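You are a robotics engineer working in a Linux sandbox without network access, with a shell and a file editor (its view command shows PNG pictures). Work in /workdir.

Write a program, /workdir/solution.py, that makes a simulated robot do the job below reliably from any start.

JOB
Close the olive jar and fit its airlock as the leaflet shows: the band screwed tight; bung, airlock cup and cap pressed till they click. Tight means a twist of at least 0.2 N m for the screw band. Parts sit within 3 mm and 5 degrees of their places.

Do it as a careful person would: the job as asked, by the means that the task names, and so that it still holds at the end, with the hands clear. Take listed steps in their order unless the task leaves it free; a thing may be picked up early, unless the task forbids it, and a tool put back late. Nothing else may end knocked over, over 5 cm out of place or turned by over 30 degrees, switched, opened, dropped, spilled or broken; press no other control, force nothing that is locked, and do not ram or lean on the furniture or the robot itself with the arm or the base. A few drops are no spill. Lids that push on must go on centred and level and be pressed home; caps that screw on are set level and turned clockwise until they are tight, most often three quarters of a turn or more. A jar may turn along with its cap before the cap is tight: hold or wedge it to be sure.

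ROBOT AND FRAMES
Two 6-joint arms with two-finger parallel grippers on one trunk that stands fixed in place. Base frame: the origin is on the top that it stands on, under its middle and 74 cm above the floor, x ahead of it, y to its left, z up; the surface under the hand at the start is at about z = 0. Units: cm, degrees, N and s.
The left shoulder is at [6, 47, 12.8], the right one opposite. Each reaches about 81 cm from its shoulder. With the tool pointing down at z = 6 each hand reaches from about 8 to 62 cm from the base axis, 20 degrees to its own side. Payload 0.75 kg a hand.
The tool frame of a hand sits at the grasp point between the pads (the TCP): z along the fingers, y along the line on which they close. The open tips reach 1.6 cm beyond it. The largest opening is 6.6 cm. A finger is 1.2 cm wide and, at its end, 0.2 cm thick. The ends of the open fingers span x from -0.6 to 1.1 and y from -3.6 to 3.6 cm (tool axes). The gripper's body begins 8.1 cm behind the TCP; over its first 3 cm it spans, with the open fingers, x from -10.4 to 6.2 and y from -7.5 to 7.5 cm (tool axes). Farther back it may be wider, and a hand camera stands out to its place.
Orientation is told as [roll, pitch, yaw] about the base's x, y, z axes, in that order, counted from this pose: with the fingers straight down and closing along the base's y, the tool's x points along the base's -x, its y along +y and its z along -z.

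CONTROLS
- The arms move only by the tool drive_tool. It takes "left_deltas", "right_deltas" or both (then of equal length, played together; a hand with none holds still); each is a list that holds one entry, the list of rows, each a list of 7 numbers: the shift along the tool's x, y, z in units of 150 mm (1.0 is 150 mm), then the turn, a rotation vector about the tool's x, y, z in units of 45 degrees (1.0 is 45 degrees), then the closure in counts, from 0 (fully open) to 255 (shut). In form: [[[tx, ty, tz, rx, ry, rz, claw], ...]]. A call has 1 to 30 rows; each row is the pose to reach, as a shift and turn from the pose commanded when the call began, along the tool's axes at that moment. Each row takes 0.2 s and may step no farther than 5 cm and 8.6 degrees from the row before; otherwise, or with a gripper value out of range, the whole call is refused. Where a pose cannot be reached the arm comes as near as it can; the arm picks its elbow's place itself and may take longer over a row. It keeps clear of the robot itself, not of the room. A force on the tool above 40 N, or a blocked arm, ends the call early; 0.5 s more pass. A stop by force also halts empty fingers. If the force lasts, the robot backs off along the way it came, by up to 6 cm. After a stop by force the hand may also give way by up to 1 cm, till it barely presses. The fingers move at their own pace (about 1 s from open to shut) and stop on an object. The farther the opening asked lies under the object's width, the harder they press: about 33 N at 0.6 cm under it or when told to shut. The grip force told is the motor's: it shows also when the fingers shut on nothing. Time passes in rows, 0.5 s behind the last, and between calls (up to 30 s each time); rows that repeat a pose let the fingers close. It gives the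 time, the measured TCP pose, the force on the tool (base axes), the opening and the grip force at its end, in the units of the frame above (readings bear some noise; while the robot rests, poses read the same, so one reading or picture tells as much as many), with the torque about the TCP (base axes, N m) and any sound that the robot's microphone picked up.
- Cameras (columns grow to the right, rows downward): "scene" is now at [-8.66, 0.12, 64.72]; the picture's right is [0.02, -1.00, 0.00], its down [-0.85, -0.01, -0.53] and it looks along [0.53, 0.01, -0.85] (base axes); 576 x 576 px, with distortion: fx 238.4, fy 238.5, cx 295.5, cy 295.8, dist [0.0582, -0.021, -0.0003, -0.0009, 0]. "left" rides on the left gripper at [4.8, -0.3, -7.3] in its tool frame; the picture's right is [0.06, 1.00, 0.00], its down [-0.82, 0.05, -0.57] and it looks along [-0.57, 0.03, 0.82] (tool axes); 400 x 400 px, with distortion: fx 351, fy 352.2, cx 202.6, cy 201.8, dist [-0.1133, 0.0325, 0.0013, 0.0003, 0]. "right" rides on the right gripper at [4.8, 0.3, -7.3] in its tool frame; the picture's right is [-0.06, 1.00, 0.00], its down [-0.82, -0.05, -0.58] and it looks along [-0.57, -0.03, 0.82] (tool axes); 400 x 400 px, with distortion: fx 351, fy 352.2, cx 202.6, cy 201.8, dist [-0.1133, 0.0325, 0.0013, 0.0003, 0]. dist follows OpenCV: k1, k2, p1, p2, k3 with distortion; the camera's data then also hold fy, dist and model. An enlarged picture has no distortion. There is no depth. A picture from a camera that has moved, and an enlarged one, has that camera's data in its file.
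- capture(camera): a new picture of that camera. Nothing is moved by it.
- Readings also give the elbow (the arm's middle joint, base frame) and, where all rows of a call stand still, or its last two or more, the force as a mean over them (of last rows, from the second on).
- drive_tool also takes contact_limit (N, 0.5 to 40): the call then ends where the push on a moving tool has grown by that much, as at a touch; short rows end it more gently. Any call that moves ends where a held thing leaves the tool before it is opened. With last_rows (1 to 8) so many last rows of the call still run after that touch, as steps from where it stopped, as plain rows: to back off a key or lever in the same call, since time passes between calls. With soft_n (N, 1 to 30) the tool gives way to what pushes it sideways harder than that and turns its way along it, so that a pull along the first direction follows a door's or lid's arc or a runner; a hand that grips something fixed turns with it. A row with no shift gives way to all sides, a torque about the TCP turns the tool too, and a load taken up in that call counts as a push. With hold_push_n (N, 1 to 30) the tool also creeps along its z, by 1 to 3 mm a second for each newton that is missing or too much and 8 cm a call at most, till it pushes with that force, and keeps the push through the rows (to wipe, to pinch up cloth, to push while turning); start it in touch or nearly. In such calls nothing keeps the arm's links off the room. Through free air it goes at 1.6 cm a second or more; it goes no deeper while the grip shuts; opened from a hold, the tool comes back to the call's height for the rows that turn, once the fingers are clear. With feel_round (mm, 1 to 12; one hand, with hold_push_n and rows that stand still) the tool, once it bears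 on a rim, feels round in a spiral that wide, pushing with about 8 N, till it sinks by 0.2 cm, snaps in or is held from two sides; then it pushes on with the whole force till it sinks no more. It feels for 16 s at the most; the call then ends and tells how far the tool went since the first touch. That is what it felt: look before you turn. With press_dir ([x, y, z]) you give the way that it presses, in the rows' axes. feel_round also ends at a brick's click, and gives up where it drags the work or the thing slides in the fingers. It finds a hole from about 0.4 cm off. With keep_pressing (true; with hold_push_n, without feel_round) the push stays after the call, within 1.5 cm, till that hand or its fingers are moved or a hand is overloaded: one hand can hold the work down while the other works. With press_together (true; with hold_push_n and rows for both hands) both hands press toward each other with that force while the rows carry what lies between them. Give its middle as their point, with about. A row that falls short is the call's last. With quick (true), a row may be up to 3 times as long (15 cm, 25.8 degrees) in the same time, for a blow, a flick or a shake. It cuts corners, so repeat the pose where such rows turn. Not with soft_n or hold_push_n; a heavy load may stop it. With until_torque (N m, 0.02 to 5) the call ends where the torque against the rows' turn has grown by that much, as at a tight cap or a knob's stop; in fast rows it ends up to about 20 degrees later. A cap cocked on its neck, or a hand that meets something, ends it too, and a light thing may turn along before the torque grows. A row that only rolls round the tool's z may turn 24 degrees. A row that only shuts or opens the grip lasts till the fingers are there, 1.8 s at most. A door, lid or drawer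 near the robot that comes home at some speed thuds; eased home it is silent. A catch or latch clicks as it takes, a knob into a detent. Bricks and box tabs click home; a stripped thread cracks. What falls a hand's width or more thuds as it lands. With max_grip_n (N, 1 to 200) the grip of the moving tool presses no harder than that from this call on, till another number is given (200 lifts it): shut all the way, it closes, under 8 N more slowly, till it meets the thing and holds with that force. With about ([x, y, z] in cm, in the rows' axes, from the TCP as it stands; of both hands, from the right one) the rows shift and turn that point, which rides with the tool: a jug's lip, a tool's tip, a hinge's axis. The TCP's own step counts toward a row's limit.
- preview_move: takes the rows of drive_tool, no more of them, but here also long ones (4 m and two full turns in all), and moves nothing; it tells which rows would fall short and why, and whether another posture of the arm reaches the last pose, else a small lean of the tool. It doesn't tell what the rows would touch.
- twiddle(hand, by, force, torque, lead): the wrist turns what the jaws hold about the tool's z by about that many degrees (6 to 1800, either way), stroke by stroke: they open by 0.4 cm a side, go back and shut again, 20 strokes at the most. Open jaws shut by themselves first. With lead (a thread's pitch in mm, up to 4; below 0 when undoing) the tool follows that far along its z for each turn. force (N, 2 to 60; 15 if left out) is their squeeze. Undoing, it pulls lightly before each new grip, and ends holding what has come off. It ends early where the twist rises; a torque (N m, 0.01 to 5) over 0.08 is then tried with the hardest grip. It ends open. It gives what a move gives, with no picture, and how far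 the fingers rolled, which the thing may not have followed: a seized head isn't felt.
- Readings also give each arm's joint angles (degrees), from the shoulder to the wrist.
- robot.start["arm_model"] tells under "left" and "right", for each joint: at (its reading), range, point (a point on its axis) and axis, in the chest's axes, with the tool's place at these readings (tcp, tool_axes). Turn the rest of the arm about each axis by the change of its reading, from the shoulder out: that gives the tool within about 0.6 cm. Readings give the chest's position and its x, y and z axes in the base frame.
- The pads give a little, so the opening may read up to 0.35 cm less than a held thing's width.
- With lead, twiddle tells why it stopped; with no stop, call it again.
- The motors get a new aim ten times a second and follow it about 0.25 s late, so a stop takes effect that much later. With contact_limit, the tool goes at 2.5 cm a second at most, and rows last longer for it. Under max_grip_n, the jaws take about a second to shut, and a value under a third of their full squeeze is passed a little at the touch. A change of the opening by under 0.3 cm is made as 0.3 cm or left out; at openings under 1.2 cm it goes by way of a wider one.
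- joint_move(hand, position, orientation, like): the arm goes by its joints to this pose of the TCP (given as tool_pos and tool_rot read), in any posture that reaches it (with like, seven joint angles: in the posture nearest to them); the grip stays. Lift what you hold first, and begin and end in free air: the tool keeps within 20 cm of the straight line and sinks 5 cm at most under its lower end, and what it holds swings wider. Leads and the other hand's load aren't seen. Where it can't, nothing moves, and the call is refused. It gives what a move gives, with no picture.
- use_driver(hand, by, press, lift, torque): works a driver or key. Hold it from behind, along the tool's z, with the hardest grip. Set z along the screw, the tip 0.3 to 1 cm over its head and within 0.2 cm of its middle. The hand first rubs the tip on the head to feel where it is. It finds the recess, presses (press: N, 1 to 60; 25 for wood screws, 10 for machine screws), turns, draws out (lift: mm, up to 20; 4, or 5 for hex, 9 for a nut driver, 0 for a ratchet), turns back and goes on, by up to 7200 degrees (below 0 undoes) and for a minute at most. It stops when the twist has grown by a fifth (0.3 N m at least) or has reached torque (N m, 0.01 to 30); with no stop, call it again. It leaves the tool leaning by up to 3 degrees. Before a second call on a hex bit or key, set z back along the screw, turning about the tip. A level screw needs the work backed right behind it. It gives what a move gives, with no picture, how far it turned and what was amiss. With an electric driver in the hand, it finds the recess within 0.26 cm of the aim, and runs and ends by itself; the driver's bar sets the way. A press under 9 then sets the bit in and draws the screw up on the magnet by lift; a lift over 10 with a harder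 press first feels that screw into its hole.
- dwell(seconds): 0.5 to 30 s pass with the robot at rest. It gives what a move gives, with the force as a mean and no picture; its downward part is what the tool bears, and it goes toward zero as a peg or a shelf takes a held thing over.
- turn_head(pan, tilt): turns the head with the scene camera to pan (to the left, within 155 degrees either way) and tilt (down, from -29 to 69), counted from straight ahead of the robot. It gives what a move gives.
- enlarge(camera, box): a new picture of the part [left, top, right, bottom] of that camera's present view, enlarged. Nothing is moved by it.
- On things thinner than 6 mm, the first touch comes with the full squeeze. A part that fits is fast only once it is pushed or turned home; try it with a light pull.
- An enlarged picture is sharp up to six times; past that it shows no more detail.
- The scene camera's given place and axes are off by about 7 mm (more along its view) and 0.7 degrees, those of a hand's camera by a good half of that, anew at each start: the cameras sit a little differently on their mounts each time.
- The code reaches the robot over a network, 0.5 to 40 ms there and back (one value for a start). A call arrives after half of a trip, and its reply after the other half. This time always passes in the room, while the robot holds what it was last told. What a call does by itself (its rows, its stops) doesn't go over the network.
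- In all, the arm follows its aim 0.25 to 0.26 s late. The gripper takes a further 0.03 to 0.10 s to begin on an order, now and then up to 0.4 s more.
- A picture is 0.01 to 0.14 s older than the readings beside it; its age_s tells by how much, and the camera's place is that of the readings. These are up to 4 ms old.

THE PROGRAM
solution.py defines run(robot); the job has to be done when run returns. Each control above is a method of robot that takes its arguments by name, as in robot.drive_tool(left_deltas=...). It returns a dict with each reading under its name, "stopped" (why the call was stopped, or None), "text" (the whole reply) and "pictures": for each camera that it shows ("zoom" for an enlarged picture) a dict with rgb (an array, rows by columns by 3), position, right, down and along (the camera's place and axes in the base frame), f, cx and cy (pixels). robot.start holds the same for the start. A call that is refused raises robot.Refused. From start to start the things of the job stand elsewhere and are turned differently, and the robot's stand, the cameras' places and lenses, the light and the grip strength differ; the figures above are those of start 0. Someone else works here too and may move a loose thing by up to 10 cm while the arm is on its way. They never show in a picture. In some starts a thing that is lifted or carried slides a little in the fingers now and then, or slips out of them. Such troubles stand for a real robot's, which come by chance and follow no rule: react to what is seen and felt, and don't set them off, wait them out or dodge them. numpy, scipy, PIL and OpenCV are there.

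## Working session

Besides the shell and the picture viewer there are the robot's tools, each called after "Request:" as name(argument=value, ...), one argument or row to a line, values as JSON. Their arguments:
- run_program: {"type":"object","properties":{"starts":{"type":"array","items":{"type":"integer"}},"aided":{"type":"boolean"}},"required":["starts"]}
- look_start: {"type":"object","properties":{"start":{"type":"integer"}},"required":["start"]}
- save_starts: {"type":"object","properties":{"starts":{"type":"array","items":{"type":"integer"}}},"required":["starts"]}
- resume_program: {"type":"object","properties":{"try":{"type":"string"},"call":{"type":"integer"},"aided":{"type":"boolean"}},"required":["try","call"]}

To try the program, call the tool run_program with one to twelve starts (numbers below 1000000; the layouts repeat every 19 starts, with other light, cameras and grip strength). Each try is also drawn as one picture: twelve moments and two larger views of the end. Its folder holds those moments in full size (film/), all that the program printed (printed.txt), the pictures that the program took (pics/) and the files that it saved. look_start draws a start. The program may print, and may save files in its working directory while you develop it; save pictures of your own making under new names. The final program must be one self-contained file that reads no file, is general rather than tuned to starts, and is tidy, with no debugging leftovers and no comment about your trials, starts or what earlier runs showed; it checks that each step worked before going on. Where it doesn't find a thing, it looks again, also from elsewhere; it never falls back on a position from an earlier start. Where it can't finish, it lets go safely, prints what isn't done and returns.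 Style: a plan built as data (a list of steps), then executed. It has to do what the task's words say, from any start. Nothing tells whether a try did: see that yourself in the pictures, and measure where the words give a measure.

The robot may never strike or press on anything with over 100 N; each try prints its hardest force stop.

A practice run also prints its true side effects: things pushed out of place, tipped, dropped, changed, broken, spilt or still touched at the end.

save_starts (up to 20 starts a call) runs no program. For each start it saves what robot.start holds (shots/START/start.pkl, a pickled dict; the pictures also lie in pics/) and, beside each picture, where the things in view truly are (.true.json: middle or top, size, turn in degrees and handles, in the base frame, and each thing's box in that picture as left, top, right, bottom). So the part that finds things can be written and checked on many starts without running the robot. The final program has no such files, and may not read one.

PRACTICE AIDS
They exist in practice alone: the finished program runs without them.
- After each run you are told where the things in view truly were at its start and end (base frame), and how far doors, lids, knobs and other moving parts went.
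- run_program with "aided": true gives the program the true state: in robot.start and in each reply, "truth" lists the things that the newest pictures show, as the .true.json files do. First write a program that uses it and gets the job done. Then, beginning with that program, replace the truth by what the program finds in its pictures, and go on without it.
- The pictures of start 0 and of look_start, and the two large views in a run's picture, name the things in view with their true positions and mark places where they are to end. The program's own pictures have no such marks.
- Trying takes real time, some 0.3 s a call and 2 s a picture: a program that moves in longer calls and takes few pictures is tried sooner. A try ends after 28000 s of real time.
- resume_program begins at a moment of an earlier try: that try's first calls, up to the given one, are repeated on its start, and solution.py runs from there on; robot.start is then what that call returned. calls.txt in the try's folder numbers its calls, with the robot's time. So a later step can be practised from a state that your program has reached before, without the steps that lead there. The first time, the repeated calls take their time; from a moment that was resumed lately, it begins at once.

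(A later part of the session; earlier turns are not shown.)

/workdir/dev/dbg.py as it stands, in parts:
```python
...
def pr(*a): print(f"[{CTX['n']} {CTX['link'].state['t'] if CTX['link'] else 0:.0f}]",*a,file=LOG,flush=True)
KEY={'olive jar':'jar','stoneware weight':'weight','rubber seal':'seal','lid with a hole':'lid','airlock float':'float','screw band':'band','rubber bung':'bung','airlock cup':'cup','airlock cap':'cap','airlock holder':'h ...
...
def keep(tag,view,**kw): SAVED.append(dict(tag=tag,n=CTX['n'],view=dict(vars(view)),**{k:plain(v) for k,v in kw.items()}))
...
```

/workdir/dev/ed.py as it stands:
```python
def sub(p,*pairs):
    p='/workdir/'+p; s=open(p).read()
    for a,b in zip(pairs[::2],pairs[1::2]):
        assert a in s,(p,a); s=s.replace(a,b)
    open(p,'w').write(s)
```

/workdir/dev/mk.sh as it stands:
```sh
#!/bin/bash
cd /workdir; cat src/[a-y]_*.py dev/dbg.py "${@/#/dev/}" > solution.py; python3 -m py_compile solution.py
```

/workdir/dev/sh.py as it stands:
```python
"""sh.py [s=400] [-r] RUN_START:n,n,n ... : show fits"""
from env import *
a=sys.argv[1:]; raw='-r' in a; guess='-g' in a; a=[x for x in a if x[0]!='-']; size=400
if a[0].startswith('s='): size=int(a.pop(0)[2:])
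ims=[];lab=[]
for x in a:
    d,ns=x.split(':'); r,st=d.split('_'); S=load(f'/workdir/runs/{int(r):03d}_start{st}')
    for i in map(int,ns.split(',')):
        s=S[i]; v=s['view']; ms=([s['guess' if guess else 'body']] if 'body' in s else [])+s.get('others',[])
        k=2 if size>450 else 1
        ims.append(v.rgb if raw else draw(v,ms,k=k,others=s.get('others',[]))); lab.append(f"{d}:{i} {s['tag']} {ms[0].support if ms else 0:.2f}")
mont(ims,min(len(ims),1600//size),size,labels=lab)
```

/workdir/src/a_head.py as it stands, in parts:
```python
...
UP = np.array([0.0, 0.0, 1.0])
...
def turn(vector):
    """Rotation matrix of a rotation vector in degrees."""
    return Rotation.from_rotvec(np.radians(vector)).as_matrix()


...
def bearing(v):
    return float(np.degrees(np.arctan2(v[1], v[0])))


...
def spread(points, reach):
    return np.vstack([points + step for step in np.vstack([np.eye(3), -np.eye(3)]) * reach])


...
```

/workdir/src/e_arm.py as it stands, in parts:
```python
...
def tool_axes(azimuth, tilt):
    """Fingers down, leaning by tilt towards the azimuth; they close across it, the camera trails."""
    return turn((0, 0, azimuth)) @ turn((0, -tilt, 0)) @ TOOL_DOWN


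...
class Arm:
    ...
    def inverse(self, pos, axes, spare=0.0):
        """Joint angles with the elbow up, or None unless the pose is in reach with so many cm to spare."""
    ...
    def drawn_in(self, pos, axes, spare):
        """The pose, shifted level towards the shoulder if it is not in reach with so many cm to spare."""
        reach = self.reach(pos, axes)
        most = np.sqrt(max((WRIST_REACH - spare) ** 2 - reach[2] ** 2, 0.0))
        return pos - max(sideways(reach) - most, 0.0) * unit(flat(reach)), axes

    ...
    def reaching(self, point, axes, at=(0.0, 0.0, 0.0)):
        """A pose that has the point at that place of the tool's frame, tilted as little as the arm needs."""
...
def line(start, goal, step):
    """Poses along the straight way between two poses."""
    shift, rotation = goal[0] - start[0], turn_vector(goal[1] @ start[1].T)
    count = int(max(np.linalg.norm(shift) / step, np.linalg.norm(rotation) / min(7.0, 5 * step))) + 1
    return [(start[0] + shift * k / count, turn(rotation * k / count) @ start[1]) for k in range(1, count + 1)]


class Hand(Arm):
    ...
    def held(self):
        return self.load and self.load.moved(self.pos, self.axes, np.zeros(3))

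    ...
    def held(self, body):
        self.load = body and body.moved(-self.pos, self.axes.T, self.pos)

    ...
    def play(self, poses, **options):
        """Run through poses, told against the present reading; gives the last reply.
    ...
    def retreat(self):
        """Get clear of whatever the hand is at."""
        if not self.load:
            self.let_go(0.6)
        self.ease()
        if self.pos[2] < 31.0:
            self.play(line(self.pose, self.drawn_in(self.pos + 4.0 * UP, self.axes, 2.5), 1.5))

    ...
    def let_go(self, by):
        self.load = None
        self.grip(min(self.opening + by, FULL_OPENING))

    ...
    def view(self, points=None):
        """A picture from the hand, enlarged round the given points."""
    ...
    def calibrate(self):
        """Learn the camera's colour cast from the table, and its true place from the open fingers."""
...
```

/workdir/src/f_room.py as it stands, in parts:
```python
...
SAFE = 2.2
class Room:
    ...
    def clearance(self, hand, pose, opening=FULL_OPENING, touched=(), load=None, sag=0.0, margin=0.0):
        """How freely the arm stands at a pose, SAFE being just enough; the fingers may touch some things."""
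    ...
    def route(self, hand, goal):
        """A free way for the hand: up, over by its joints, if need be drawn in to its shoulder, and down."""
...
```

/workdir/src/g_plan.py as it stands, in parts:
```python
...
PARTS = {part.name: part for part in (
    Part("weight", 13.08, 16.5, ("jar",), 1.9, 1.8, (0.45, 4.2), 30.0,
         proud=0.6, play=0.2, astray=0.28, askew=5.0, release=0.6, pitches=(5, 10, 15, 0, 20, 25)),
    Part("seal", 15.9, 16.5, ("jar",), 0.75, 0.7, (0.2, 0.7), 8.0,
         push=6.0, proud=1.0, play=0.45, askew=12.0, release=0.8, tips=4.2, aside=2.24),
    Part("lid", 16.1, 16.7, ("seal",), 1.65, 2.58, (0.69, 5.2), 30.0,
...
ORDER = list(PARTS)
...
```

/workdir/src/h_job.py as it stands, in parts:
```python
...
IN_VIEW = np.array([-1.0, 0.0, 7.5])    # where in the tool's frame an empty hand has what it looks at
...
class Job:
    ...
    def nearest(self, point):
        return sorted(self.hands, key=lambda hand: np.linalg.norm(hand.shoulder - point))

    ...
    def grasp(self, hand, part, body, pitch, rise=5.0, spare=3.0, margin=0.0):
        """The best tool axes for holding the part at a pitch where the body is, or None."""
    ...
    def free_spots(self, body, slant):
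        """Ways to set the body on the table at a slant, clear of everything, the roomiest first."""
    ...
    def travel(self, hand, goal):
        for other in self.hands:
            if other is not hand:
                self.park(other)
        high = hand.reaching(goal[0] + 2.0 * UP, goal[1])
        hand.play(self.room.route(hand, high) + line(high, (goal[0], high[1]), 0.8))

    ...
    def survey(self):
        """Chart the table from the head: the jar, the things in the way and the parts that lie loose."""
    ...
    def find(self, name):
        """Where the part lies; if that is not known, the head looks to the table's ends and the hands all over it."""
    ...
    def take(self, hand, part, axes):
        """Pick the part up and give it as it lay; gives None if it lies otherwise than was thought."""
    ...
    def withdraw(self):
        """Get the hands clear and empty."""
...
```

```bash
cd /workdir/runs; awk -F'[][ ]' '$2>=55&&$2<=70' 037_start3/log.txt | cut -c1-200; tail -32 037_start3/log.txt | cut -c1-120; awk -F'[][ ]' '$2>=100&&$2<=110' 037_start6/log.txt | cut -c1-200;  awk -F'[][ ]' '$2>=129&&$2<=146' 037_start9/log.txt | cut -c1-200; awk -F'[][ ]' '$2>=283&&$2<=300' 037_start9/log.txt | cut -c1-200
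```

```text
[55 166]   fit#19 lid moved [ 0.03 -0.   -0.01] turn [0.   0.02 0.  ] at [11.12  8.34 -0.63] sup 0.99 fill 0.99 
[59 170]   fit#20 lid moved [0.01 0.04 0.03] turn [ 0.08 -0.01 -0.  ] at [11.01  9.08  2.41] sup 0.99 fill 0.93 
[64 177] TEXT left hand out of reach, approached as far as the arm can: row 2 (row 2: joint 5 at its end (1 is at the shoulder); short by 0.6 cm and 0.0 degrees)
[64 177] TROUBLE the left arm does not reach its goal
[67 179] TEXT left hand out of reach, approached as far as the arm can: row 1 (row 1: joint 5 at its end (1 is at the shoulder); short by 1.5 cm and 0.0 degrees)
[67 179] TROUBLE the left arm does not reach its goal
[70 182] TEXT left hand out of reach, approached as far as the arm can: row 1 (row 1: joint 5 at its end (1 is at the shoulder); short by 1.4 cm and 0.0 degrees)
[70 182] TROUBLE the left arm does not reach its goal
[67 179] TROUBLE the left arm does not reach its goal
[70 182] TEXT left hand out of reach, approached as far as the arm can: row 1 (row 1: joint 5 at its end (1 is at the sh
[70 182] TROUBLE the left arm does not reach its goal
[73 184] TEXT left hand out of reach, approached as far as the arm can: row 1 (row 1: joint 5 at its end (1 is at the sh
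[73 184] TROUBLE the left arm does not reach its goal
[76 187] TEXT left hand out of reach, approached as far as the arm can: row 1 (row 1: joint 5 at its end (1 is at the sh
[76 187] TROUBLE the left arm does not reach its goal
[76 187] FAILED lid
[79 189] TEXT left hand out of reach, approached as far as the arm can: row 1 (row 1: joint 5 at its end (1 is at the sh
[79 189] TROUBLE the left arm does not reach its goal
[79 189] Traceback (most recent call last):
  File "solution.py", line 1863, in run
    try: f(resumed(robot))
         ~^^^^^^^^^^^^^^^^
  File "solution.py", line 1902, in run
    job.withdraw(); job.survey()
    ~~~~~~~~~~~~^^
  File "solution.py", line 1710, in withdraw
    hand.retreat()
    ~~~~~~~~~~~~^^
  File "solution.py", line 938, in retreat
    self.play(line(self.pose, self.drawn_in(self.pos + 4.0 * UP, self.axes, 2.5), 1.5))
    ~~~~~~~~~^^^^^^^^^^^^^^^^^^^^^^^^^^^^^^^^^^^^^^^^^^^^^^^^^^^^^^^^^^^^^^^^^^^^^^^^^^
  File "solution.py", line 1811, in play
    r=_play(self,poses,**o)
  File "solution.py", line 870, in play
    self.fall_short()
    ~~~~~~~~~~~~~~~^^
  File "solution.py", line 705, in fall_short
    raise Trouble(f"the {self.side} arm does not reach its goal")
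<run_path>.Trouble: the left arm does not reach its goal

[100 283]   fit#33 float moved [ 0.03  0.03 -0.  ] turn [ 0.06 -0.05  0.  ] at [ 42.37 -32.02  -0.13] sup 0.99 fill 0.96 
[104 288]   fit#34 float moved [-0.03  0.04  0.06] turn [ 0.31  0.15 -0.02] at [ 41.86 -32.21   3.1 ] sup 0.96 fill 0.93 
[106 292] TEXT right hand out of reach, approached as far as the arm can: row 5 (row 5: joint 5 at its end (1 is at the shoulder); short by 1.4 cm and 0.0 degrees)
[106 292] TROUBLE the right arm does not reach its goal
[109 294] TEXT right hand out of reach, approached as far as the arm can: row 1 (row 1: joint 5 at its end (1 is at the shoulder); short by 1.4 cm and 0.0 degrees)
[109 294] TROUBLE the right arm does not reach its goal
[109 294] Traceback (most recent call last):
[130 328] SURVEY jar[29.88 11.02]s0:0.90 lid[38.75 36.34]s0:0.98 cap[ 29.39 -25.92]s0:0.96 float[40.22  3.56]s0:0.94 band[20.45 33.  ]s0:0.94 weight[ 9.57 22.06]s0:0.93 bung[31.07 24.76]s64:0.90 seal[
[131 328] STATE lies bung ([31.9, 23.5, 1.3], 180)
[131 328] way_to_relay bung
[131 328] take left bung
[133 351]   fit#46 bung moved [ 0.07 -2.65 -0.63] turn [-0.62  1.06  0.01] at [32.13 22.69  0.08] sup 0.37 fill 0.85 
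[133 351]   fit#47 bung moved [-0.06  0.09 -0.04] turn [-0.4   1.98  1.28] at [32.04 22.8   0.  ] sup 0.41 fill 0.85 
[133 351]   fit#48 bung moved [-0.26 -0.08 -0.29] turn [-0.54  1.3   0.51] at [31.91 22.65 -0.09] sup 0.37 fill 0.86 
[133 351]   fit#49 bung moved [-0.04  0.1  -0.03] turn [ 0.72 -1.31 -0.07] at [32.04 22.76 -0.06] sup 0.36 fill 0.85 
[133 351]   fit#50 bung moved [-0.15  0.07  0.75] turn [-3.9   4.24  2.36] at [29.98 21.51  0.95] sup 0.69 fill 0.85 
[133 351]   fit#51 bung moved [-0.28 -0.03  0.49] turn [-1.95  1.45  2.57] at [29.82 21.4   0.76] sup 0.54 fill 0.86 
[133 351]   fit#52 bung moved [-0.19  0.04  0.62] turn [-4.81  5.6   1.93] at [29.98 21.52  0.71] sup 0.56 fill 0.86 
[135 351]   fit#54 bung moved [0.42 0.38 0.74] turn [-2.72  0.38 -0.  ] at [31.33 22.52  3.34] sup 0.98 fill 0.86 
[135 351] way_to_relay bung
[135 351] take left bung
[138 378]   fit#55 bung moved [1.01 1.54 0.25] turn [-2.53 -0.53  0.  ] at [32.32 24.06  2.85] sup 0.68 fill 0.84 
[140 378]   fit#57 bung moved [ 0.1  -0.17 -0.85] turn [-1.31 -0.39  0.  ] at [32.33 23.99 -0.84] sup 0.86 fill 0.82 
[140 378] take left bung
[142 391]   fit#58 bung moved [-0.21 -1.26 -0.46] turn [-1.06  0.59  0.  ] at [32.1  22.73 -0.46] sup 0.61 fill 0.91 
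[144 391]   fit#60 bung moved [-0.29  0.45  0.64] turn [-2.64  2.13  0.  ] at [32.12 22.81  3.24] sup 0.75 fill 0.92 
[144 391] way_to_relay bung
[144 391] take left bung
[146 412]   fit#61 bung moved [0.3  1.24 0.24] turn [-2.53 -0.54  0.  ] at [32.36 24.05  2.84] sup 0.67 fill 0.82 
[283 913] SURVEY jar[29.83 11.01]s0:0.89 lid[38.76 36.34]s0:0.98 cap[ 29.39 -25.92]s0:0.95 band[20.45 33.  ]s0:0.94 float[40.22  3.56]s0:0.94 weight[ 9.57 22.06]s0:0.92 bung[31.07 24.76]s64:0.90 seal[
[284 913] STATE lies bung ([31.9, 23.5, 1.3], 180)
[284 913] way_to_relay bung
[284 913] take left bung
[286 941]   fit#166 bung moved [ 0.05 -2.53 -0.66] turn [-1.87  3.83  0.63] at [32.08 22.8  -0.  ] sup 0.42 fill 0.85 
[286 941]   fit#167 bung moved [0.02 0.   0.01] turn [-0.98  0.54 -0.96] at [32.1  22.78 -0.01] sup 0.41 fill 0.84 
[286 941]   fit#168 bung moved [-0.08 -0.06 -0.09] turn [-1.5   2.91  0.48] at [32.03 22.78 -0.01] sup 0.42 fill 0.84 
[286 941]   fit#169 bung moved [-0.23 -0.27 -0.45] turn [1.18 1.4  2.27] at [31.73 22.53 -0.6 ] sup 0.40 fill 0.87 
[286 941]   fit#170 bung moved [-0.18 -0.08  0.63] turn [-3.64  4.01  1.83] at [29.95 21.5   0.73] sup 0.61 fill 0.86 
[286 941]   fit#171 bung moved [-0.11 -0.04  0.77] turn [-2.81  0.5   5.  ] at [30.04 21.46  0.95] sup 0.57 fill 0.85 
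[286 941]   fit#172 bung moved [-0.17 -0.07  0.58] turn [-4.62  4.91  1.89] at [30.01 21.53  0.57] sup 0.64 fill 0.86 
[288 941]   fit#174 bung moved [-0.18 -0.19 -0.32] turn [-2.97  0.79  0.  ] at [31.3  22.31 -0.31] sup 0.74 fill 0.86 
[288 941] take left bung
[290 956]   fit#175 bung moved [ 0.28  0.09 -0.29] turn [-2.98  0.33  0.  ] at [31.59 22.41 -0.29] sup 0.60 fill 0.85 
[292 956]   fit#177 bung moved [-0.25 -0.17 -0.26] turn [-2.94  0.27  0.  ] at [31.57 22.42 -0.26] sup 0.62 fill 0.85 
[294 964]   fit#178 bung moved [0.14 0.04 0.03] turn [ 0.32 -0.54 -0.  ] at [31.77 22.9  -0.36] sup 0.61 fill 0.85 
[298 968]   fit#179 bung moved [-0.49 -0.27 -0.08] turn [-0.68 -0.3   0.02] at [30.54 22.93  3.16] sup 0.42 fill 0.83 
[298 968]   fit#180 bung moved [-0.29 -0.17  0.14] turn [ 1.32  2.24 -0.  ] at [30.68 23.08  3.39] sup 0.40 fill 0.81 
[298 968]   fit#181 bung moved [-0.46 -0.17  0.06] turn [-0.07  0.24  0.01] at [30.56 23.05  3.31] sup 0.30 fill 0.82 
[298 968]   fit#182 bung moved [-0.63 -0.33 -0.52] turn [-1.06  2.95  0.1 ] at [30.33 22.86  2.73] sup 0.52 fill 0.85 
[298 968]   fit#183 bung moved [-0.63 -0.33 -0.52] turn [-1.06  2.95  0.1 ] at [30.33 22.86  2.73] sup 0.52 fill 0.85 
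[298 968]   fit#184 bung moved [-0.65 -0.34 -0.53] turn [-1.39  2.97  0.11] at [30.31 22.84  2.72] sup 0.51 fill 0.85 
[298 968]   fit#185 bung moved [-0.73 -0.37 -0.17] turn [ 1.8  -1.61  0.07] at [30.71 23.12  3.14] sup 0.26 fill 0.85 
[298 968]   fit#186 bung moved [-0.62 -0.36 -0.46] turn [-0.34  4.1  -0.33] at [29.93 22.62  2.87] sup 0.58 fill 0.88 
[298 968]   fit#187 bung moved [-0.42 -0.23  0.33] turn [ 1.6  -1.24  0.27] at [31.38 23.47  3.79] sup 0.51 fill 0.86 
[298 968]   fit#188 bung moved [0.06 0.11 0.28] turn [ 0.8   1.32 -0.68] at [30.31 22.89  3.74] sup 0.59 fill 0.80 
[298 968]   fit#189 bung moved [-0.54 -0.26  0.22] turn [-4.59  6.58 -0.13] at [31.47 23.53  3.82] sup 0.30 fill 0.86 
[298 968]   fit#190 bung moved [0.2  0.15 0.26] turn [-3.37  4.5   0.7 ] at [30.06 22.63  4.07] sup 0.54 fill 0.80 
[299 968] STATE FETCHED bung ([31.5, 23.8, 5.0], 178)
```

```bash
cd /workdir/dev; python3 sh.py s=400 37_9:50,54,55,57,58,60,177,188
```

```text
(no output)
```

View /workdir/m1.png

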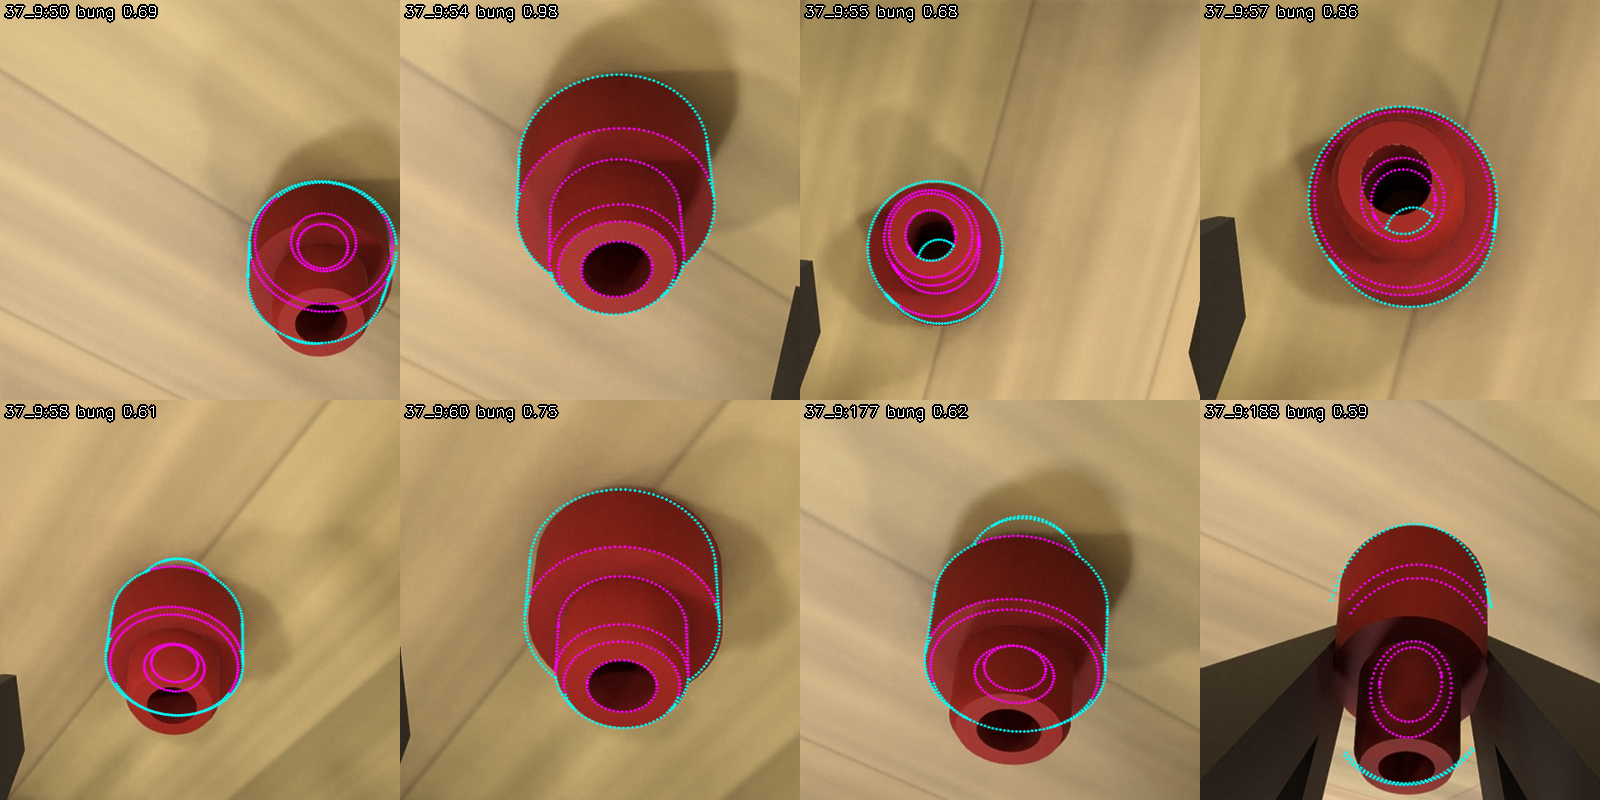

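```bash
cd /workdir/dev; cat > /tmp/p1.py <<'E'
from ed import sub
sub('src/e_arm.py',"""            self.play(line(self.pose, self.drawn_in(self.pos + 4.0 * UP, self.axes, 2.5), 1.5))
""","""            self.play(line(self.pose, self.reaching(*self.drawn_in(self.pos + 4.0 * UP, self.axes, 2.6)), 1.5))
""")
E
PYTHONPATH=. python3 /tmp/p1.py
cat > x_tumble.py <<'E'
def tell(job,name,tag):
    T={KEY[t['name']]:t for t in job.link.robot.capture(camera='scene').get('truth',[])}; CTX['n']+=1
    t=T.get(name); pr('STATE',tag,name,t and (t['centre'],t['tilt'])); return t
def tumble(job,part,tilt=72):
    body=job.find(part.name)
    ways=((h,p,job.grasp(h,part,body,p)) for p in (50,45,40,35,30,20) for h in job.nearest(body.pos))
    hand,pitch,axes=next(w for w in ways if w[2] is not None)
    if not job.take(hand,part,axes): return tumble(job,part,tilt)
    def ways():
        for t in (tilt,tilt-8,tilt-16):
            for spot in job.free_spots(body,0):
                for roll in (160,-160):
                    for z in (10,12.5):
                        yield spot.pos+z*UP,tool_axes(bearing(spot.pos-hand.shoulder),t)@turn((0,0,roll))
    for pose in ways():
        if hand.inverse(*pose,3.) is not None and job.room.clearance(hand,pose,load=hand.load)>SAFE:
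            try: job.room.route(hand,pose)
            except Trouble: continue
            job.travel(hand,pose); break
    pr('TUMBLE',part.name,hand.held.slant,hand.held.middle)
    hand.let_go(6.); hand.retreat()
def three(robot):
    T={KEY[t['name']]:t for t in robot.start['truth']}
    k=int(round(abs(T['jar']['centre'][0]*10)+abs(T['jar']['centre'][1]*10)))
    names=[n for n in ORDER if n!='cup']
    return [PARTS[names[(k+2*j)%7]] for j in range(3)]
E
cat > x_looks.py <<'E'
@experiment
def run(robot):
    job=Job(robot); job.survey()
    for h in job.hands: h.calibrate()
    for part in three(robot):
        try: tumble(job,part)
        except (Trouble,StopIteration): pass
        job.withdraw()
    job.survey()
    for part in three(robot):
        t=tell(job,part.name,'lies'); b=job.room.things.get(part.name); pr('THOUGHT',b and (b.middle,b.slant))
        if not t: continue
        c=np.array(t['centre'],float); hand=job.nearest(c)[0]
        for tilt in (-30,0,20,45):
            pose=hand.reaching(c,tool_axes(bearing(c-hand.shoulder),tilt),IN_VIEW+UP*.5)
            try:
                if job.room.clearance(hand,pose)<SAFE: continue
                job.travel(hand,pose); v=hand.view(spread(spread(c[None],2.5),2.)); keep('look',v,name=part.name,truth=CTX['T'][part.name],tilt=tilt)
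            except Trouble: job.withdraw()
    job.withdraw(); job.survey()
E
./mk.sh x_tumble.py x_looks.py
```

```text
(no output)
```

Request:
run_program(
  starts=[1,2,3,4,6,9,10,11,15,16,17,18],
  aided=true,
)

```text
start 1: the program ran to its end; ended at 213 s after 92 calls; force stops 0; side effects: none; picture: runs/038_start1/film.png
truly, at the start (base frame, cm): olive jar middle [28.0, 5.3, 8.3], turned -153.0 degrees; stoneware weight middle [41.1, 17.2, 1.3], turned -14.0 degrees; rubber seal middle [14.6, 14.8, 0.4], turned 10.0 degrees; lid with a hole middle [20.1, 35.6, 1.1], turned -76.0 degrees; airlock float middle [31.3, -20.0, 1.7], turned 24.0 degrees; screw band middle [35.9, 27.4, 0.9], turned -48.0 degrees; rubber bung middle [16.6, -4.5, 1.3], turned 22.0 degrees; airlock cup middle [42.1, -32.5, 1.8], turned -155.0 degrees; airlock cap middle [40.7, 1.5, 0.6], turned 9.0 degrees; airlock holder middle [35.5, -11.0, 1.1], turned -90.0 degrees; leaflet middle [56.6, 26.9, 13.3], turned -90.0 degrees
truly, at the end (base frame, cm):

start 2: the program ran to its end; ended at 231 s after 111 calls; force stops 0; side effects: none; picture: runs/038_start2/film.png
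truly, at the start (base frame, cm): olive jar middle [28.8, -4.4, 8.3], turned -92.0 degrees; stoneware weight middle [10.5, 6.9, 1.3], turned 84.0 degrees; rubber seal middle [19.1, 23.4, 0.4], turned -59.0 degrees; lid with a hole middle [43.6, 2.6, 1.1], turned 43.0 degrees; airlock float middle [29.1, -16.4, 1.7], turned -14.0 degrees; screw band middle [32.6, 16.7, 0.9], turned 0.0 degrees; rubber bung middle [46.8, -14.0, 1.3], turned 47.0 degrees; airlock cup middle [21.3, 5.3, 1.8], turned -85.0 degrees; airlock cap middle [17.5, -9.9, 0.6], turned 17.0 degrees; airlock holder middle [35.5, -21.0, 1.1], turned -90.0 degrees; leaflet middle [61.9, 25.5, 13.3], turned -89.0 degrees
truly, at the end (base frame, cm): olive jar middle [28.8, -4.4, 8.3], turned -92.0 degrees; stoneware weight middle [36.6, 26.0, 1.3], turned -103.0 degrees; rubber seal middle [19.1, 23.4, 0.4], turned -59.0 degrees; lid with a hole middle [43.6, 2.6, 1.1], turned 43.0 degrees; airlock float middle [42.9, 14.9, 1.1], turned -142.0 degrees; screw band middle [28.7, -30.8, 0.9], turned -24.0 degrees; rubber bung middle [46.8, -14.0, 1.3], turned 47.0 degrees; airlock cup middle [21.3, 5.3, 1.8], turned -85.0 degrees; airlock cap middle [17.5, -9.9, 0.6], turned 17.0 degrees; airlock holder middle [35.5, -21.0, 1.1], turned -90.0 degrees; leaflet middle [61.9, 25.5, 13.3], turned -89.0 degrees

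start 3: the program ran to its end; ended at 205 s after 93 calls; force stops 0; side effects: none; picture: runs/038_start3/film.png
truly, at the start (base frame, cm): olive jar middle [30.0, 2.2, 8.3], turned 95.0 degrees; stoneware weight middle [27.4, 18.5, 1.3], turned -40.0 degrees; rubber seal middle [18.6, 24.5, 0.4], turned 110.0 degrees; lid with a hole middle [10.9, 8.9, 1.1], turned 177.0 degrees; airlock float middle [17.8, 3.7, 1.7], turned -43.0 degrees; screw band middle [22.5, 35.8, 0.9], turned -10.0 degrees; rubber bung middle [23.0, -27.5, 1.3], turned 99.0 degrees; airlock cup middle [7.6, -15.1, 1.8], turned 94.0 degrees; airlock cap middle [23.4, -20.8, 0.6], turned -115.0 degrees; airlock holder middle [20.5, -11.0, 1.1], turned -90.0 degrees; leaflet middle [47.2, 36.7, 13.3], turned -103.0 degrees
truly, at the end (base frame, cm): olive jar middle [30.0, 2.2, 8.3], turned 95.0 degrees; stoneware weight middle [8.8, -23.8, 1.5], turned 11.0 degrees; rubber seal middle [18.6, 24.5, 0.4], turned 110.0 degrees; lid with a hole middle [13.4, -35.9, 1.1], turned -22.0 degrees; airlock float middle [17.8, 3.7, 1.7], turned -43.0 degrees; screw band middle [22.5, 35.8, 0.9], turned -10.0 degrees; rubber bung middle [23.4, -24.0, 1.3], turned -113.0 degrees; airlock cup middle [7.6, -15.1, 1.8], turned 94.0 degrees; airlock cap middle [23.6, -20.3, 0.6], turned -116.0 degrees; leaflet middle [47.2, 36.7, 13.3], turned -103.0 degrees

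start 4: the program ran to its end; ended at 196 s after 80 calls; force stops 0; side effects: none; picture: runs/038_start4/film.png
truly, at the start (base frame, cm): olive jar middle [24.5, 10.4, 8.3], turned 9.0 degrees; stoneware weight middle [24.0, 27.7, 1.3], turned 175.0 degrees; rubber seal middle [9.1, 25.2, 0.4], turned -80.0 degrees; lid with a hole middle [38.2, 8.8, 1.1], turned 15.0 degrees; airlock float middle [13.2, -20.2, 1.7], turned -71.0 degrees; screw band middle [28.1, 36.6, 0.9], turned 87.0 degrees; rubber bung middle [15.6, -10.1, 1.3], turned 3.0 degrees; airlock cup middle [35.4, -18.6, 1.8], turned -22.0 degrees; airlock cap middle [23.2, -32.5, 0.6], turned 102.0 degrees; airlock holder middle [30.5, -6.0, 1.1], turned -90.0 degrees; leaflet middle [56.2, 28.3, 13.3], turned -91.0 degrees
truly, at the end (base frame, cm):

start 6: the program ran to its end; ended at 169 s after 67 calls; force stops 0; side effects: none; picture: runs/038_start6/film.png
truly, at the start (base frame, cm): olive jar middle [23.5, 3.2, 8.3], turned -113.0 degrees; stoneware weight middle [42.1, 39.9, 1.3], turned -113.0 degrees; rubber seal middle [11.4, 26.7, 0.4], turned -106.0 degrees; lid with a hole middle [32.7, 18.8, 1.1], turned 166.0 degrees; airlock float middle [41.5, -31.8, 1.7], turned -125.0 degrees; screw band middle [32.8, 35.4, 0.9], turned 73.0 degrees; rubber bung middle [11.9, 10.2, 1.3], turned -87.0 degrees; airlock cup middle [43.9, -12.3, 1.8], turned -148.0 degrees; airlock cap middle [38.1, -1.0, 0.6], turned -75.0 degrees; airlock holder middle [35.5, -11.0, 1.1], turned -90.0 degrees; leaflet middle [63.8, 22.2, 13.3], turned -81.0 degrees
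truly, at the end (base frame, cm):

start 9: the program ran to its end; ended at 219 s after 109 calls; force stops 0; side effects: none; picture: runs/038_start9/film.png
truly, at the start (base frame, cm): olive jar middle [30.5, 10.1, 8.3], turned 67.0 degrees; stoneware weight middle [7.1, 28.3, 1.3], turned -146.0 degrees; rubber seal middle [37.9, 44.1, 0.4], turned 174.0 degrees; lid with a hole middle [36.5, 34.3, 1.1], turned -101.0 degrees; airlock float middle [41.1, 2.3, 1.7], turned 166.0 degrees; screw band middle [21.4, 31.7, 0.9], turned -154.0 degrees; rubber bung middle [37.7, 21.2, 1.3], turned -176.0 degrees; airlock cup middle [19.3, -6.1, 1.8], turned 166.0 degrees; airlock cap middle [30.0, -27.2, 0.6], turned -10.0 degrees; leaflet middle [59.9, 38.5, 13.3], turned -97.0 degrees; airlock holder middle [30.5, -6.0, 1.1], turned -90.0 degrees
truly, at the end (base frame, cm): olive jar middle [30.5, 10.1, 8.3], turned 67.0 degrees; stoneware weight middle [39.0, -19.0, 1.5], turned -83.0 degrees; rubber seal middle [37.9, 44.1, 0.4], turned 174.0 degrees; lid with a hole middle [53.9, -25.5, 1.1], turned -2.0 degrees; airlock float middle [41.1, 2.3, 1.7], turned 166.0 degrees; screw band middle [21.4, 31.7, 0.9], turned -154.0 degrees; rubber bung middle [59.1, -20.1, 1.3], turned 102.0 degrees; airlock cup middle [19.3, -6.1, 1.8], turned 166.0 degrees; airlock cap middle [30.0, -27.2, 0.6], turned -10.0 degrees; leaflet middle [59.9, 38.5, 13.3], turned -97.0 degrees

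start 10: the program ran to its end; ended at 187 s after 91 calls; force stops 0; side effects: none; picture: runs/038_start10/film.png
truly, at the start (base frame, cm): olive jar middle [19.6, -4.5, 8.3], turned -38.0 degrees; stoneware weight middle [31.6, 6.3, 1.3], turned 93.0 degrees; rubber seal middle [37.8, -15.9, 0.4], turned 16.0 degrees; lid with a hole middle [7.3, -18.0, 1.1], turned 111.0 degrees; airlock float middle [32.7, -35.2, 1.7], turned 36.0 degrees; screw band middle [20.4, 24.1, 0.9], turned -84.0 degrees; rubber bung middle [13.8, -28.1, 1.3], turned -131.0 degrees; airlock cup middle [1.8, -32.0, 1.8], turned -53.0 degrees; airlock cap middle [24.1, -30.6, 0.6], turned 20.0 degrees; airlock holder middle [25.5, -21.0, 1.1], turned -90.0 degrees; leaflet middle [53.0, 23.1, 13.3], turned -83.0 degrees
truly, at the end (base frame, cm): olive jar middle [19.6, -4.5, 8.3], turned -38.0 degrees; stoneware weight middle [47.9, -8.4, 1.3], turned -33.0 degrees; rubber seal middle [37.8, -15.9, 0.4], turned 16.0 degrees; lid with a hole middle [7.3, -18.0, 1.1], turned 111.0 degrees; airlock float middle [40.1, -8.7, 1.1], turned -100.0 degrees; screw band middle [20.4, 24.1, 0.9], turned -84.0 degrees; rubber bung middle [13.8, -28.1, 1.3], turned -131.0 degrees; airlock cup middle [1.8, -32.0, 1.8], turned -53.0 degrees; airlock cap middle [24.1, -30.6, 0.6], turned 20.0 degrees; airlock holder middle [25.5, -21.0, 1.1], turned -90.0 degrees; leaflet middle [53.0, 23.1, 13.3], turned -83.0 degrees

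start 11: the program ran to its end; ended at 214 s after 95 calls; force stops 0; side effects: oj cap on the floor; picture: runs/038_start11/film.png
truly, at the start (base frame, cm): olive jar middle [27.9, -6.1, 8.3], turned -101.0 degrees; stoneware weight middle [14.6, -19.1, 1.3], turned -106.0 degrees; rubber seal middle [27.0, 30.2, 0.4], turned -1.0 degrees; lid with a hole middle [39.1, 15.8, 1.1], turned 92.0 degrees; airlock float middle [7.2, -20.1, 1.7], turned 162.0 degrees; screw band middle [40.0, -2.3, 0.9], turned -165.0 degrees; rubber bung middle [53.2, -34.3, 1.3], turned 44.0 degrees; airlock cup middle [48.6, -15.4, 1.8], turned -63.0 degrees; airlock cap middle [22.1, -27.8, 0.6], turned -99.0 degrees; airlock holder middle [35.5, -21.0, 1.1], turned -90.0 degrees
truly, at the end (base frame, cm): olive jar middle [27.9, -6.1, 8.3], turned -101.0 degrees; stoneware weight middle [14.6, -19.1, 1.3], turned -106.0 degrees; rubber seal middle [27.2, -44.8, 0.4], turned 76.0 degrees; lid with a hole middle [39.1, 15.8, 1.1], turned 92.0 degrees; airlock float middle [7.2, -20.1, 1.7], turned 162.0 degrees; screw band middle [40.0, -2.3, 0.9], turned -165.0 degrees; rubber bung middle [46.4, 18.5, 1.3], turned 153.0 degrees; airlock cup middle [48.7, -15.7, 1.8], turned -68.0 degrees; airlock holder middle [35.5, -21.0, 1.1], turned -90.0 degrees

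start 15: the program ran to its end; ended at 186 s after 87 calls; force stops 0; side effects: none; picture: runs/038_start15/film.png
truly, at the start (base frame, cm): olive jar middle [30.4, -3.0, 8.3], turned -150.0 degrees; stoneware weight middle [17.9, 6.8, 1.3], turned 53.0 degrees; rubber seal middle [31.3, 9.8, 0.4], turned -83.0 degrees; lid with a hole middle [48.5, -15.6, 1.1], turned 140.0 degrees; airlock float middle [19.7, -14.2, 1.7], turned -104.0 degrees; screw band middle [15.2, 19.0, 0.9], turned 57.0 degrees; rubber bung middle [42.8, 6.6, 1.3], turned 146.0 degrees; airlock cup middle [28.8, -42.5, 1.8], turned -51.0 degrees; airlock cap middle [12.4, -11.8, 0.6], turned 42.0 degrees; airlock holder middle [35.5, -21.0, 1.1], turned -90.0 degrees; leaflet middle [67.1, 17.5, 13.3], turned -83.0 degrees
truly, at the end (base frame, cm): olive jar middle [30.4, -3.0, 8.3], turned -150.0 degrees; stoneware weight middle [15.1, -22.7, 1.5], turned 144.0 degrees; rubber seal middle [31.3, 9.8, 0.4], turned -83.0 degrees; lid with a hole middle [43.1, -13.5, 1.1], turned 141.0 degrees; airlock float middle [16.6, 33.7, 1.1], turned -167.0 degrees; screw band middle [15.2, 19.0, 0.9], turned 57.0 degrees; rubber bung middle [42.8, 6.6, 1.3], turned 146.0 degrees; airlock cup middle [28.8, -42.5, 1.8], turned -51.0 degrees; airlock cap middle [12.4, -11.8, 0.6], turned 42.0 degrees; airlock holder middle [35.5, -21.0, 1.1], turned -90.0 degrees

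start 16: the program ran to its end; ended at 195 s after 86 calls; force stops 0; side effects: none; picture: runs/038_start16/film.png
truly, at the start (base frame, cm): olive jar middle [25.4, 5.2, 8.3], turned -68.0 degrees; stoneware weight middle [9.1, -7.2, 1.3], turned 123.0 degrees; rubber seal middle [21.9, 27.1, 0.4], turned -94.0 degrees; lid with a hole middle [39.3, 4.2, 1.1], turned 176.0 degrees; airlock float middle [26.3, -7.4, 1.7], turned -73.0 degrees; screw band middle [32.9, 35.1, 0.9], turned -68.0 degrees; rubber bung middle [9.8, 4.2, 1.3], turned 146.0 degrees; airlock cup middle [18.8, -18.3, 1.8], turned 115.0 degrees; airlock cap middle [28.9, -39.8, 0.6], turned -92.0 degrees; airlock holder middle [30.5, -16.0, 1.1], turned -90.0 degrees; leaflet middle [58.8, 28.1, 13.3], turned -81.0 degrees
truly, at the end (base frame, cm): olive jar middle [25.4, 5.2, 8.3], turned -68.0 degrees; stoneware weight middle [13.7, -9.9, 1.3], turned 120.0 degrees; rubber seal middle [21.9, 27.1, 0.4], turned -94.0 degrees; lid with a hole middle [53.9, -27.0, 1.1], turned 56.0 degrees; airlock float middle [10.9, 28.6, 1.1], turned 29.0 degrees; screw band middle [32.9, 35.1, 0.9], turned -68.0 degrees; rubber bung middle [9.8, 4.2, 1.3], turned 146.0 degrees; airlock cup middle [18.8, -18.3, 1.8], turned 115.0 degrees; airlock cap middle [28.9, -39.8, 0.6], turned -92.0 degrees; leaflet middle [58.8, 28.1, 13.3], turned -81.0 degrees; airlock holder middle [30.5, -16.0, 1.1], turned -90.0 degrees

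start 17: the program ran to its end; ended at 215 s after 82 calls; force stops 0; side effects: none; picture: runs/038_start17/film.png
truly, at the start (base frame, cm): olive jar middle [20.8, 10.0, 8.3], turned -83.0 degrees; stoneware weight middle [0.7, 9.9, 1.3], turned -145.0 degrees; rubber seal middle [20.4, 34.2, 0.4], turned 13.0 degrees; lid with a hole middle [44.3, 16.4, 1.1], turned -162.0 degrees; airlock float middle [27.7, -16.1, 1.7], turned 170.0 degrees; screw band middle [34.2, 12.5, 0.9], turned 12.0 degrees; rubber bung middle [42.8, 4.8, 1.3], turned 128.0 degrees; airlock cup middle [14.9, -13.7, 1.8], turned -88.0 degrees; airlock cap middle [34.5, 2.6, 0.6], turned -92.0 degrees; airlock holder middle [30.5, -6.0, 1.1], turned -90.0 degrees; leaflet middle [41.0, 52.0, 13.3], turned -104.0 degrees
truly, at the end (base frame, cm): olive jar middle [20.8, 10.0, 8.3], turned -83.0 degrees; stoneware weight middle [43.4, -3.2, 1.5], turned 37.0 degrees; rubber seal middle [20.4, 34.2, 0.4], turned 13.0 degrees; lid with a hole middle [44.3, 16.4, 1.1], turned -162.0 degrees; airlock float middle [27.7, -16.1, 1.7], turned 170.0 degrees; screw band middle [34.2, 12.5, 0.9], turned 12.0 degrees; rubber bung middle [42.4, 4.3, 1.3], turned 127.0 degrees; airlock cup middle [14.9, -13.7, 1.8], turned -88.0 degrees; airlock cap middle [34.5, 2.6, 0.6], turned -92.0 degrees; leaflet middle [41.1, 55.7, 13.3], turned -103.0 degrees

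start 18: the program ran to its end; ended at 126 s after 50 calls; force stops 0; side effects: none; picture: runs/038_start18/film.png
truly, at the start (base frame, cm): olive jar middle [23.5, 8.9, 8.3], turned -70.0 degrees; stoneware weight middle [35.7, 3.2, 1.3], turned 142.0 degrees; rubber seal middle [24.8, 24.4, 0.4], turned 44.0 degrees; lid with a hole middle [20.5, 43.9, 1.1], turned 96.0 degrees; airlock float middle [50.3, -15.1, 1.7], turned 168.0 degrees; screw band middle [33.1, 35.6, 0.9], turned 3.0 degrees; rubber bung middle [14.9, -22.6, 1.3], turned 126.0 degrees; airlock cup middle [35.6, 19.1, 1.8], turned 167.0 degrees; airlock cap middle [43.4, -16.1, 0.6], turned 16.0 degrees; airlock holder middle [30.5, -6.0, 1.1], turned -90.0 degrees
truly, at the end (base frame, cm): olive jar middle [23.5, 8.9, 8.3], turned -70.0 degrees; stoneware weight middle [35.7, 3.2, 1.3], turned 142.0 degrees; rubber seal middle [24.8, 24.4, 0.4], turned 44.0 degrees; lid with a hole middle [45.0, -40.3, 1.1], turned 80.0 degrees; airlock float middle [50.3, -15.1, 1.7], turned 168.0 degrees; screw band middle [33.1, 35.6, 0.9], turned 3.0 degrees; rubber bung middle [44.1, -12.1, 1.3], turned -176.0 degrees; airlock cup middle [35.6, 19.1, 1.8], turned 167.0 degrees; airlock cap middle [43.4, -16.1, 0.6], turned 16.0 degrees; airlock holder middle [30.5, -6.0, 1.1], turned -90.0 degrees; leaflet middle [55.3, 41.2, 13.3], turned -81.0 degrees
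^^^^^^^^^^^^^^^^^^^^^^^^^^^^^^^^^^^^^^^^^^^^^^^^^^^^^^^^^^^^^^^^^^^^^^^^^^^^
  File "solution.py", line 1811, in play
    r=_play(self,poses,**o)
  File "solution.py", line 870, in play
    self.fall_short()
    ~~~~~~~~~~~~~~~^^
  File "solution.py", line 705, in fall_short
    raise Trouble(f"the {self.side} arm does not reach its goal")
<run_path>.Trouble: the right arm does not reach its goal
```

```bash
cd /workdir/runs; for d in 038_*; do echo == $d; grep -E "STATE|THOUGHT|TUMBLE|Error" $d/log.txt | cut -c1-130; done
```

```text
== 038_start1
[27 87] TUMBLE bung 114.24254582541863 [ 20.23 -27.36  14.77]
[52 140] TUMBLE cap 99.44807963171037 [ 9.76 25.82 12.  ]
[72 180] TUMBLE seal 103.61038939088134 [12.29 13.83 10.18]
[86 197] STATE lies bung None
[86 197] THOUGHT (array([ 15.36, -32.81,   1.4 ]), 90.0)
[87 197] STATE lies cap None
[87 197] THOUGHT (array([ 2.03, 24.19,  0.6 ]), 0.0)
[88 197] STATE lies seal None
[88 197] THOUGHT (array([6.87, 8.59, 0.4 ]), 0.0)
== 038_start10
[24 68] TUMBLE float 112.27765372937985 [35.63 22.36 14.51]
[44 106] TUMBLE weight 86.88480192714522 [35.91  3.83 13.12]
[58 120] STATE lies band ([20.4, 24.1, 0.9], 0)
[58 120] THOUGHT (array([20.63, 24.07,  0.9 ]), 0.0)
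[65 154] STATE lies float ([40.1, -8.7, 1.1], 90)
[65 154] THOUGHT (array([39.36, -8.41,  1.7 ]), 0.0)
[75 169] STATE lies weight ([47.9, -8.4, 1.3], 0)
[75 169] THOUGHT (array([47.58, -8.15,  1.33]), 0.0)
== 038_start11
[22 66] TUMBLE bung 122.5770500286141 [15.07 27.57 11.78]
[42 113] TUMBLE cap 106.52944225358162 [15.43 26.35 13.32]
[61 157] TUMBLE seal 99.46780807246502 [47.65 -5.41 14.93]
[74 170] STATE lies bung ([46.4, 18.5, 1.3], 90)
[74 170] THOUGHT (array([47.72, 18.  ,  1.31]), 64.0)
[81 199] STATE lies cap ([-242.0, -45.3, -71.9], 90)
[81 199] THOUGHT None
[82 199] STATE lies seal ([27.2, -44.8, 0.4], 0)
[82 199] THOUGHT (array([ 27.9 , -45.94,   0.4 ]), 0.0)
== 038_start15
[18 52] TUMBLE float 111.48724306929955 [25.47 27.39 14.41]
[38 93] TUMBLE weight 112.69916548579138 [ 15.36 -26.7   14.43]
[60 127] STATE lies float ([16.6, 33.7, 1.1], 90)
[60 127] THOUGHT (array([15.98, 34.81,  1.1 ]), 90.0)
[63 154] STATE lies weight ([15.1, -22.7, 1.5], 124)
[63 154] THOUGHT (array([ 14.72, -21.65,   1.43]), 127.00000000000001)
[71 168] STATE lies lid ([43.1, -13.5, 1.1], 0)
[71 168] THOUGHT (array([ 42.66, -12.21,   1.1 ]), 0.0)
== 038_start16
[22 74] TUMBLE float 105.1451210141678 [ 9.48 27.38 12.62]
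[45 118] TUMBLE lid 113.7321535650859 [ 45.72 -16.36  15.35]
[59 133] STATE lies float ([10.9, 28.6, 1.1], 90)
[59 133] THOUGHT (array([11.52, 28.32,  1.1 ]), 90.0)
[64 166] STATE lies weight ([9.1, -7.2, 1.3], 0)
[64 166] THOUGHT (array([ 9.27, -7.62,  1.33]), 0.0)
[70 176] STATE lies lid ([53.9, -27.0, 1.1], 0)
[70 176] THOUGHT (array([ 54.46, -28.03,   1.1 ]), 0.0)
== 038_start17
[21 95] TUMBLE weight 104.35427760882182 [45.84 -6.46 12.69]
[44 138] TUMBLE bung 12.039951890340776 [42.8   5.53  3.83]
[57 156] STATE lies weight ([43.4, -3.2, 1.5], 124)
[57 156] THOUGHT (array([42.8 , -2.8 ,  1.43]), 127.00000000000001)
[66 191] STATE lies lid ([44.3, 16.4, 1.1], 0)
[66 191] THOUGHT (array([43.68, 16.38,  1.1 ]), 0.0)
[67 191] STATE lies bung ([42.4, 4.3, 1.3], 0)
[67 191] THOUGHT (array([41.84,  4.57,  1.3 ]), 0.0)
== 038_start18
[21 70] TUMBLE lid 112.04833759240857 [ 30.77 -21.61  13.19]
[43 119] TUMBLE bung 116.57609422118489 [ 15.76 -12.48  10.7 ]
== 038_start2
[21 67] TUMBLE band 99.34771573719974 [ 15.02 -26.2   12.36]
[44 113] TUMBLE float 104.330304488816 [35.86 22.49 14.59]
[69 166] TUMBLE weight 95.3248628763309 [35.53 21.98 12.26]
[82 180] STATE lies band ([28.7, -30.8, 0.9], 180)
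[82 180] THOUGHT (array([ 28.32, -31.61,   0.9 ]), 180.0)
[89 204] STATE lies float ([42.9, 14.9, 1.1], 90)
[89 204] THOUGHT (array([41.84, 14.3 ,  1.1 ]), 90.0)
[97 216] STATE lies weight ([36.6, 26.0, 1.3], 0)
[97 216] THOUGHT (array([35.41, 25.27,  1.33]), 0.0)
== 038_start3
[20 62] TUMBLE weight 105.55209009732906 [ 10.32 -26.99  11.68]
[38 97] TUMBLE lid 105.43454234596283 [ 10.65 -26.7   11.69]
[58 134] TUMBLE bung 11.037467614992899 [ 20.59 -27.74   5.13]
[71 154] STATE lies weight ([8.8, -23.8, 1.5], 124)
[71 154] THOUGHT (array([  8.63, -23.75,   1.43]), 127.00000000000001)
[76 186] STATE lies lid ([13.4, -35.9, 1.1], 0)
[76 186] THOUGHT (array([ 13.23, -35.69,   1.1 ]), 0.0)
[79 191] STATE lies bung ([23.4, -24.0, 1.3], 90)
[79 191] THOUGHT (array([ 23.05, -23.69,   1.4 ]), 90.0)
== 038_start4
[18 53] TUMBLE cap 2.269361104128079 [ 22.56 -32.83   5.88]
[38 112] TUMBLE seal 106.4028695755615 [ 46.92 -15.04   9.77]
[60 165] TUMBLE band 107.84891687289722 [ 20.14 -26.27  13.12]
[74 181] STATE lies cap None
[74 181] THOUGHT (array([ 18.79, -32.55,   0.6 ]), 0.0)
[75 181] STATE lies seal None
[75 181] THOUGHT (array([ 53.17, -22.67,   0.4 ]), 180.0)
[76 181] STATE lies band None
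[76 181] THOUGHT (array([ 15.51, -22.48,   0.9 ]), 180.0)
== 038_start6
[19 61] TUMBLE seal 107.87360704404983 [ 17.31 -26.04  13.25]
[47 130] TUMBLE float 104.81723364639727 [16.07 27.38 10.67]
[61 148] STATE lies seal None
[61 148] THOUGHT (array([ 12.67, -23.41,   0.4 ]), 180.0)
[62 148] STATE lies band None
[62 148] THOUGHT (array([27.35, 42.01,  0.9 ]), 0.0)
[63 148] STATE lies float None
[63 148] THOUGHT (array([13.13, 25.76,  1.1 ]), 90.0)
== 038_start9
[19 53] TUMBLE weight 105.75194338380683 [ 46.04 -16.47  11.37]
[39 99] TUMBLE lid 112.9945629111268 [ 46.07 -16.68  14.08]
[61 145] TUMBLE bung 118.60726553581695 [ 46.73 -17.31  10.55]
[75 161] STATE lies weight ([39.0, -19.0, 1.5], 124)
[75 161] THOUGHT (array([ 38.32, -17.66,   1.43]), 127.00000000000001)
[84 191] STATE lies lid ([53.9, -25.5, 1.1], 0)
[84 191] THOUGHT (array([ 53.11, -24.03,   1.1 ]), 0.0)
[93 202] STATE lies bung ([59.1, -20.1, 1.3], 90)
[93 202] THOUGHT (array([ 58.12, -18.55,   1.4 ]), 90.0)
```

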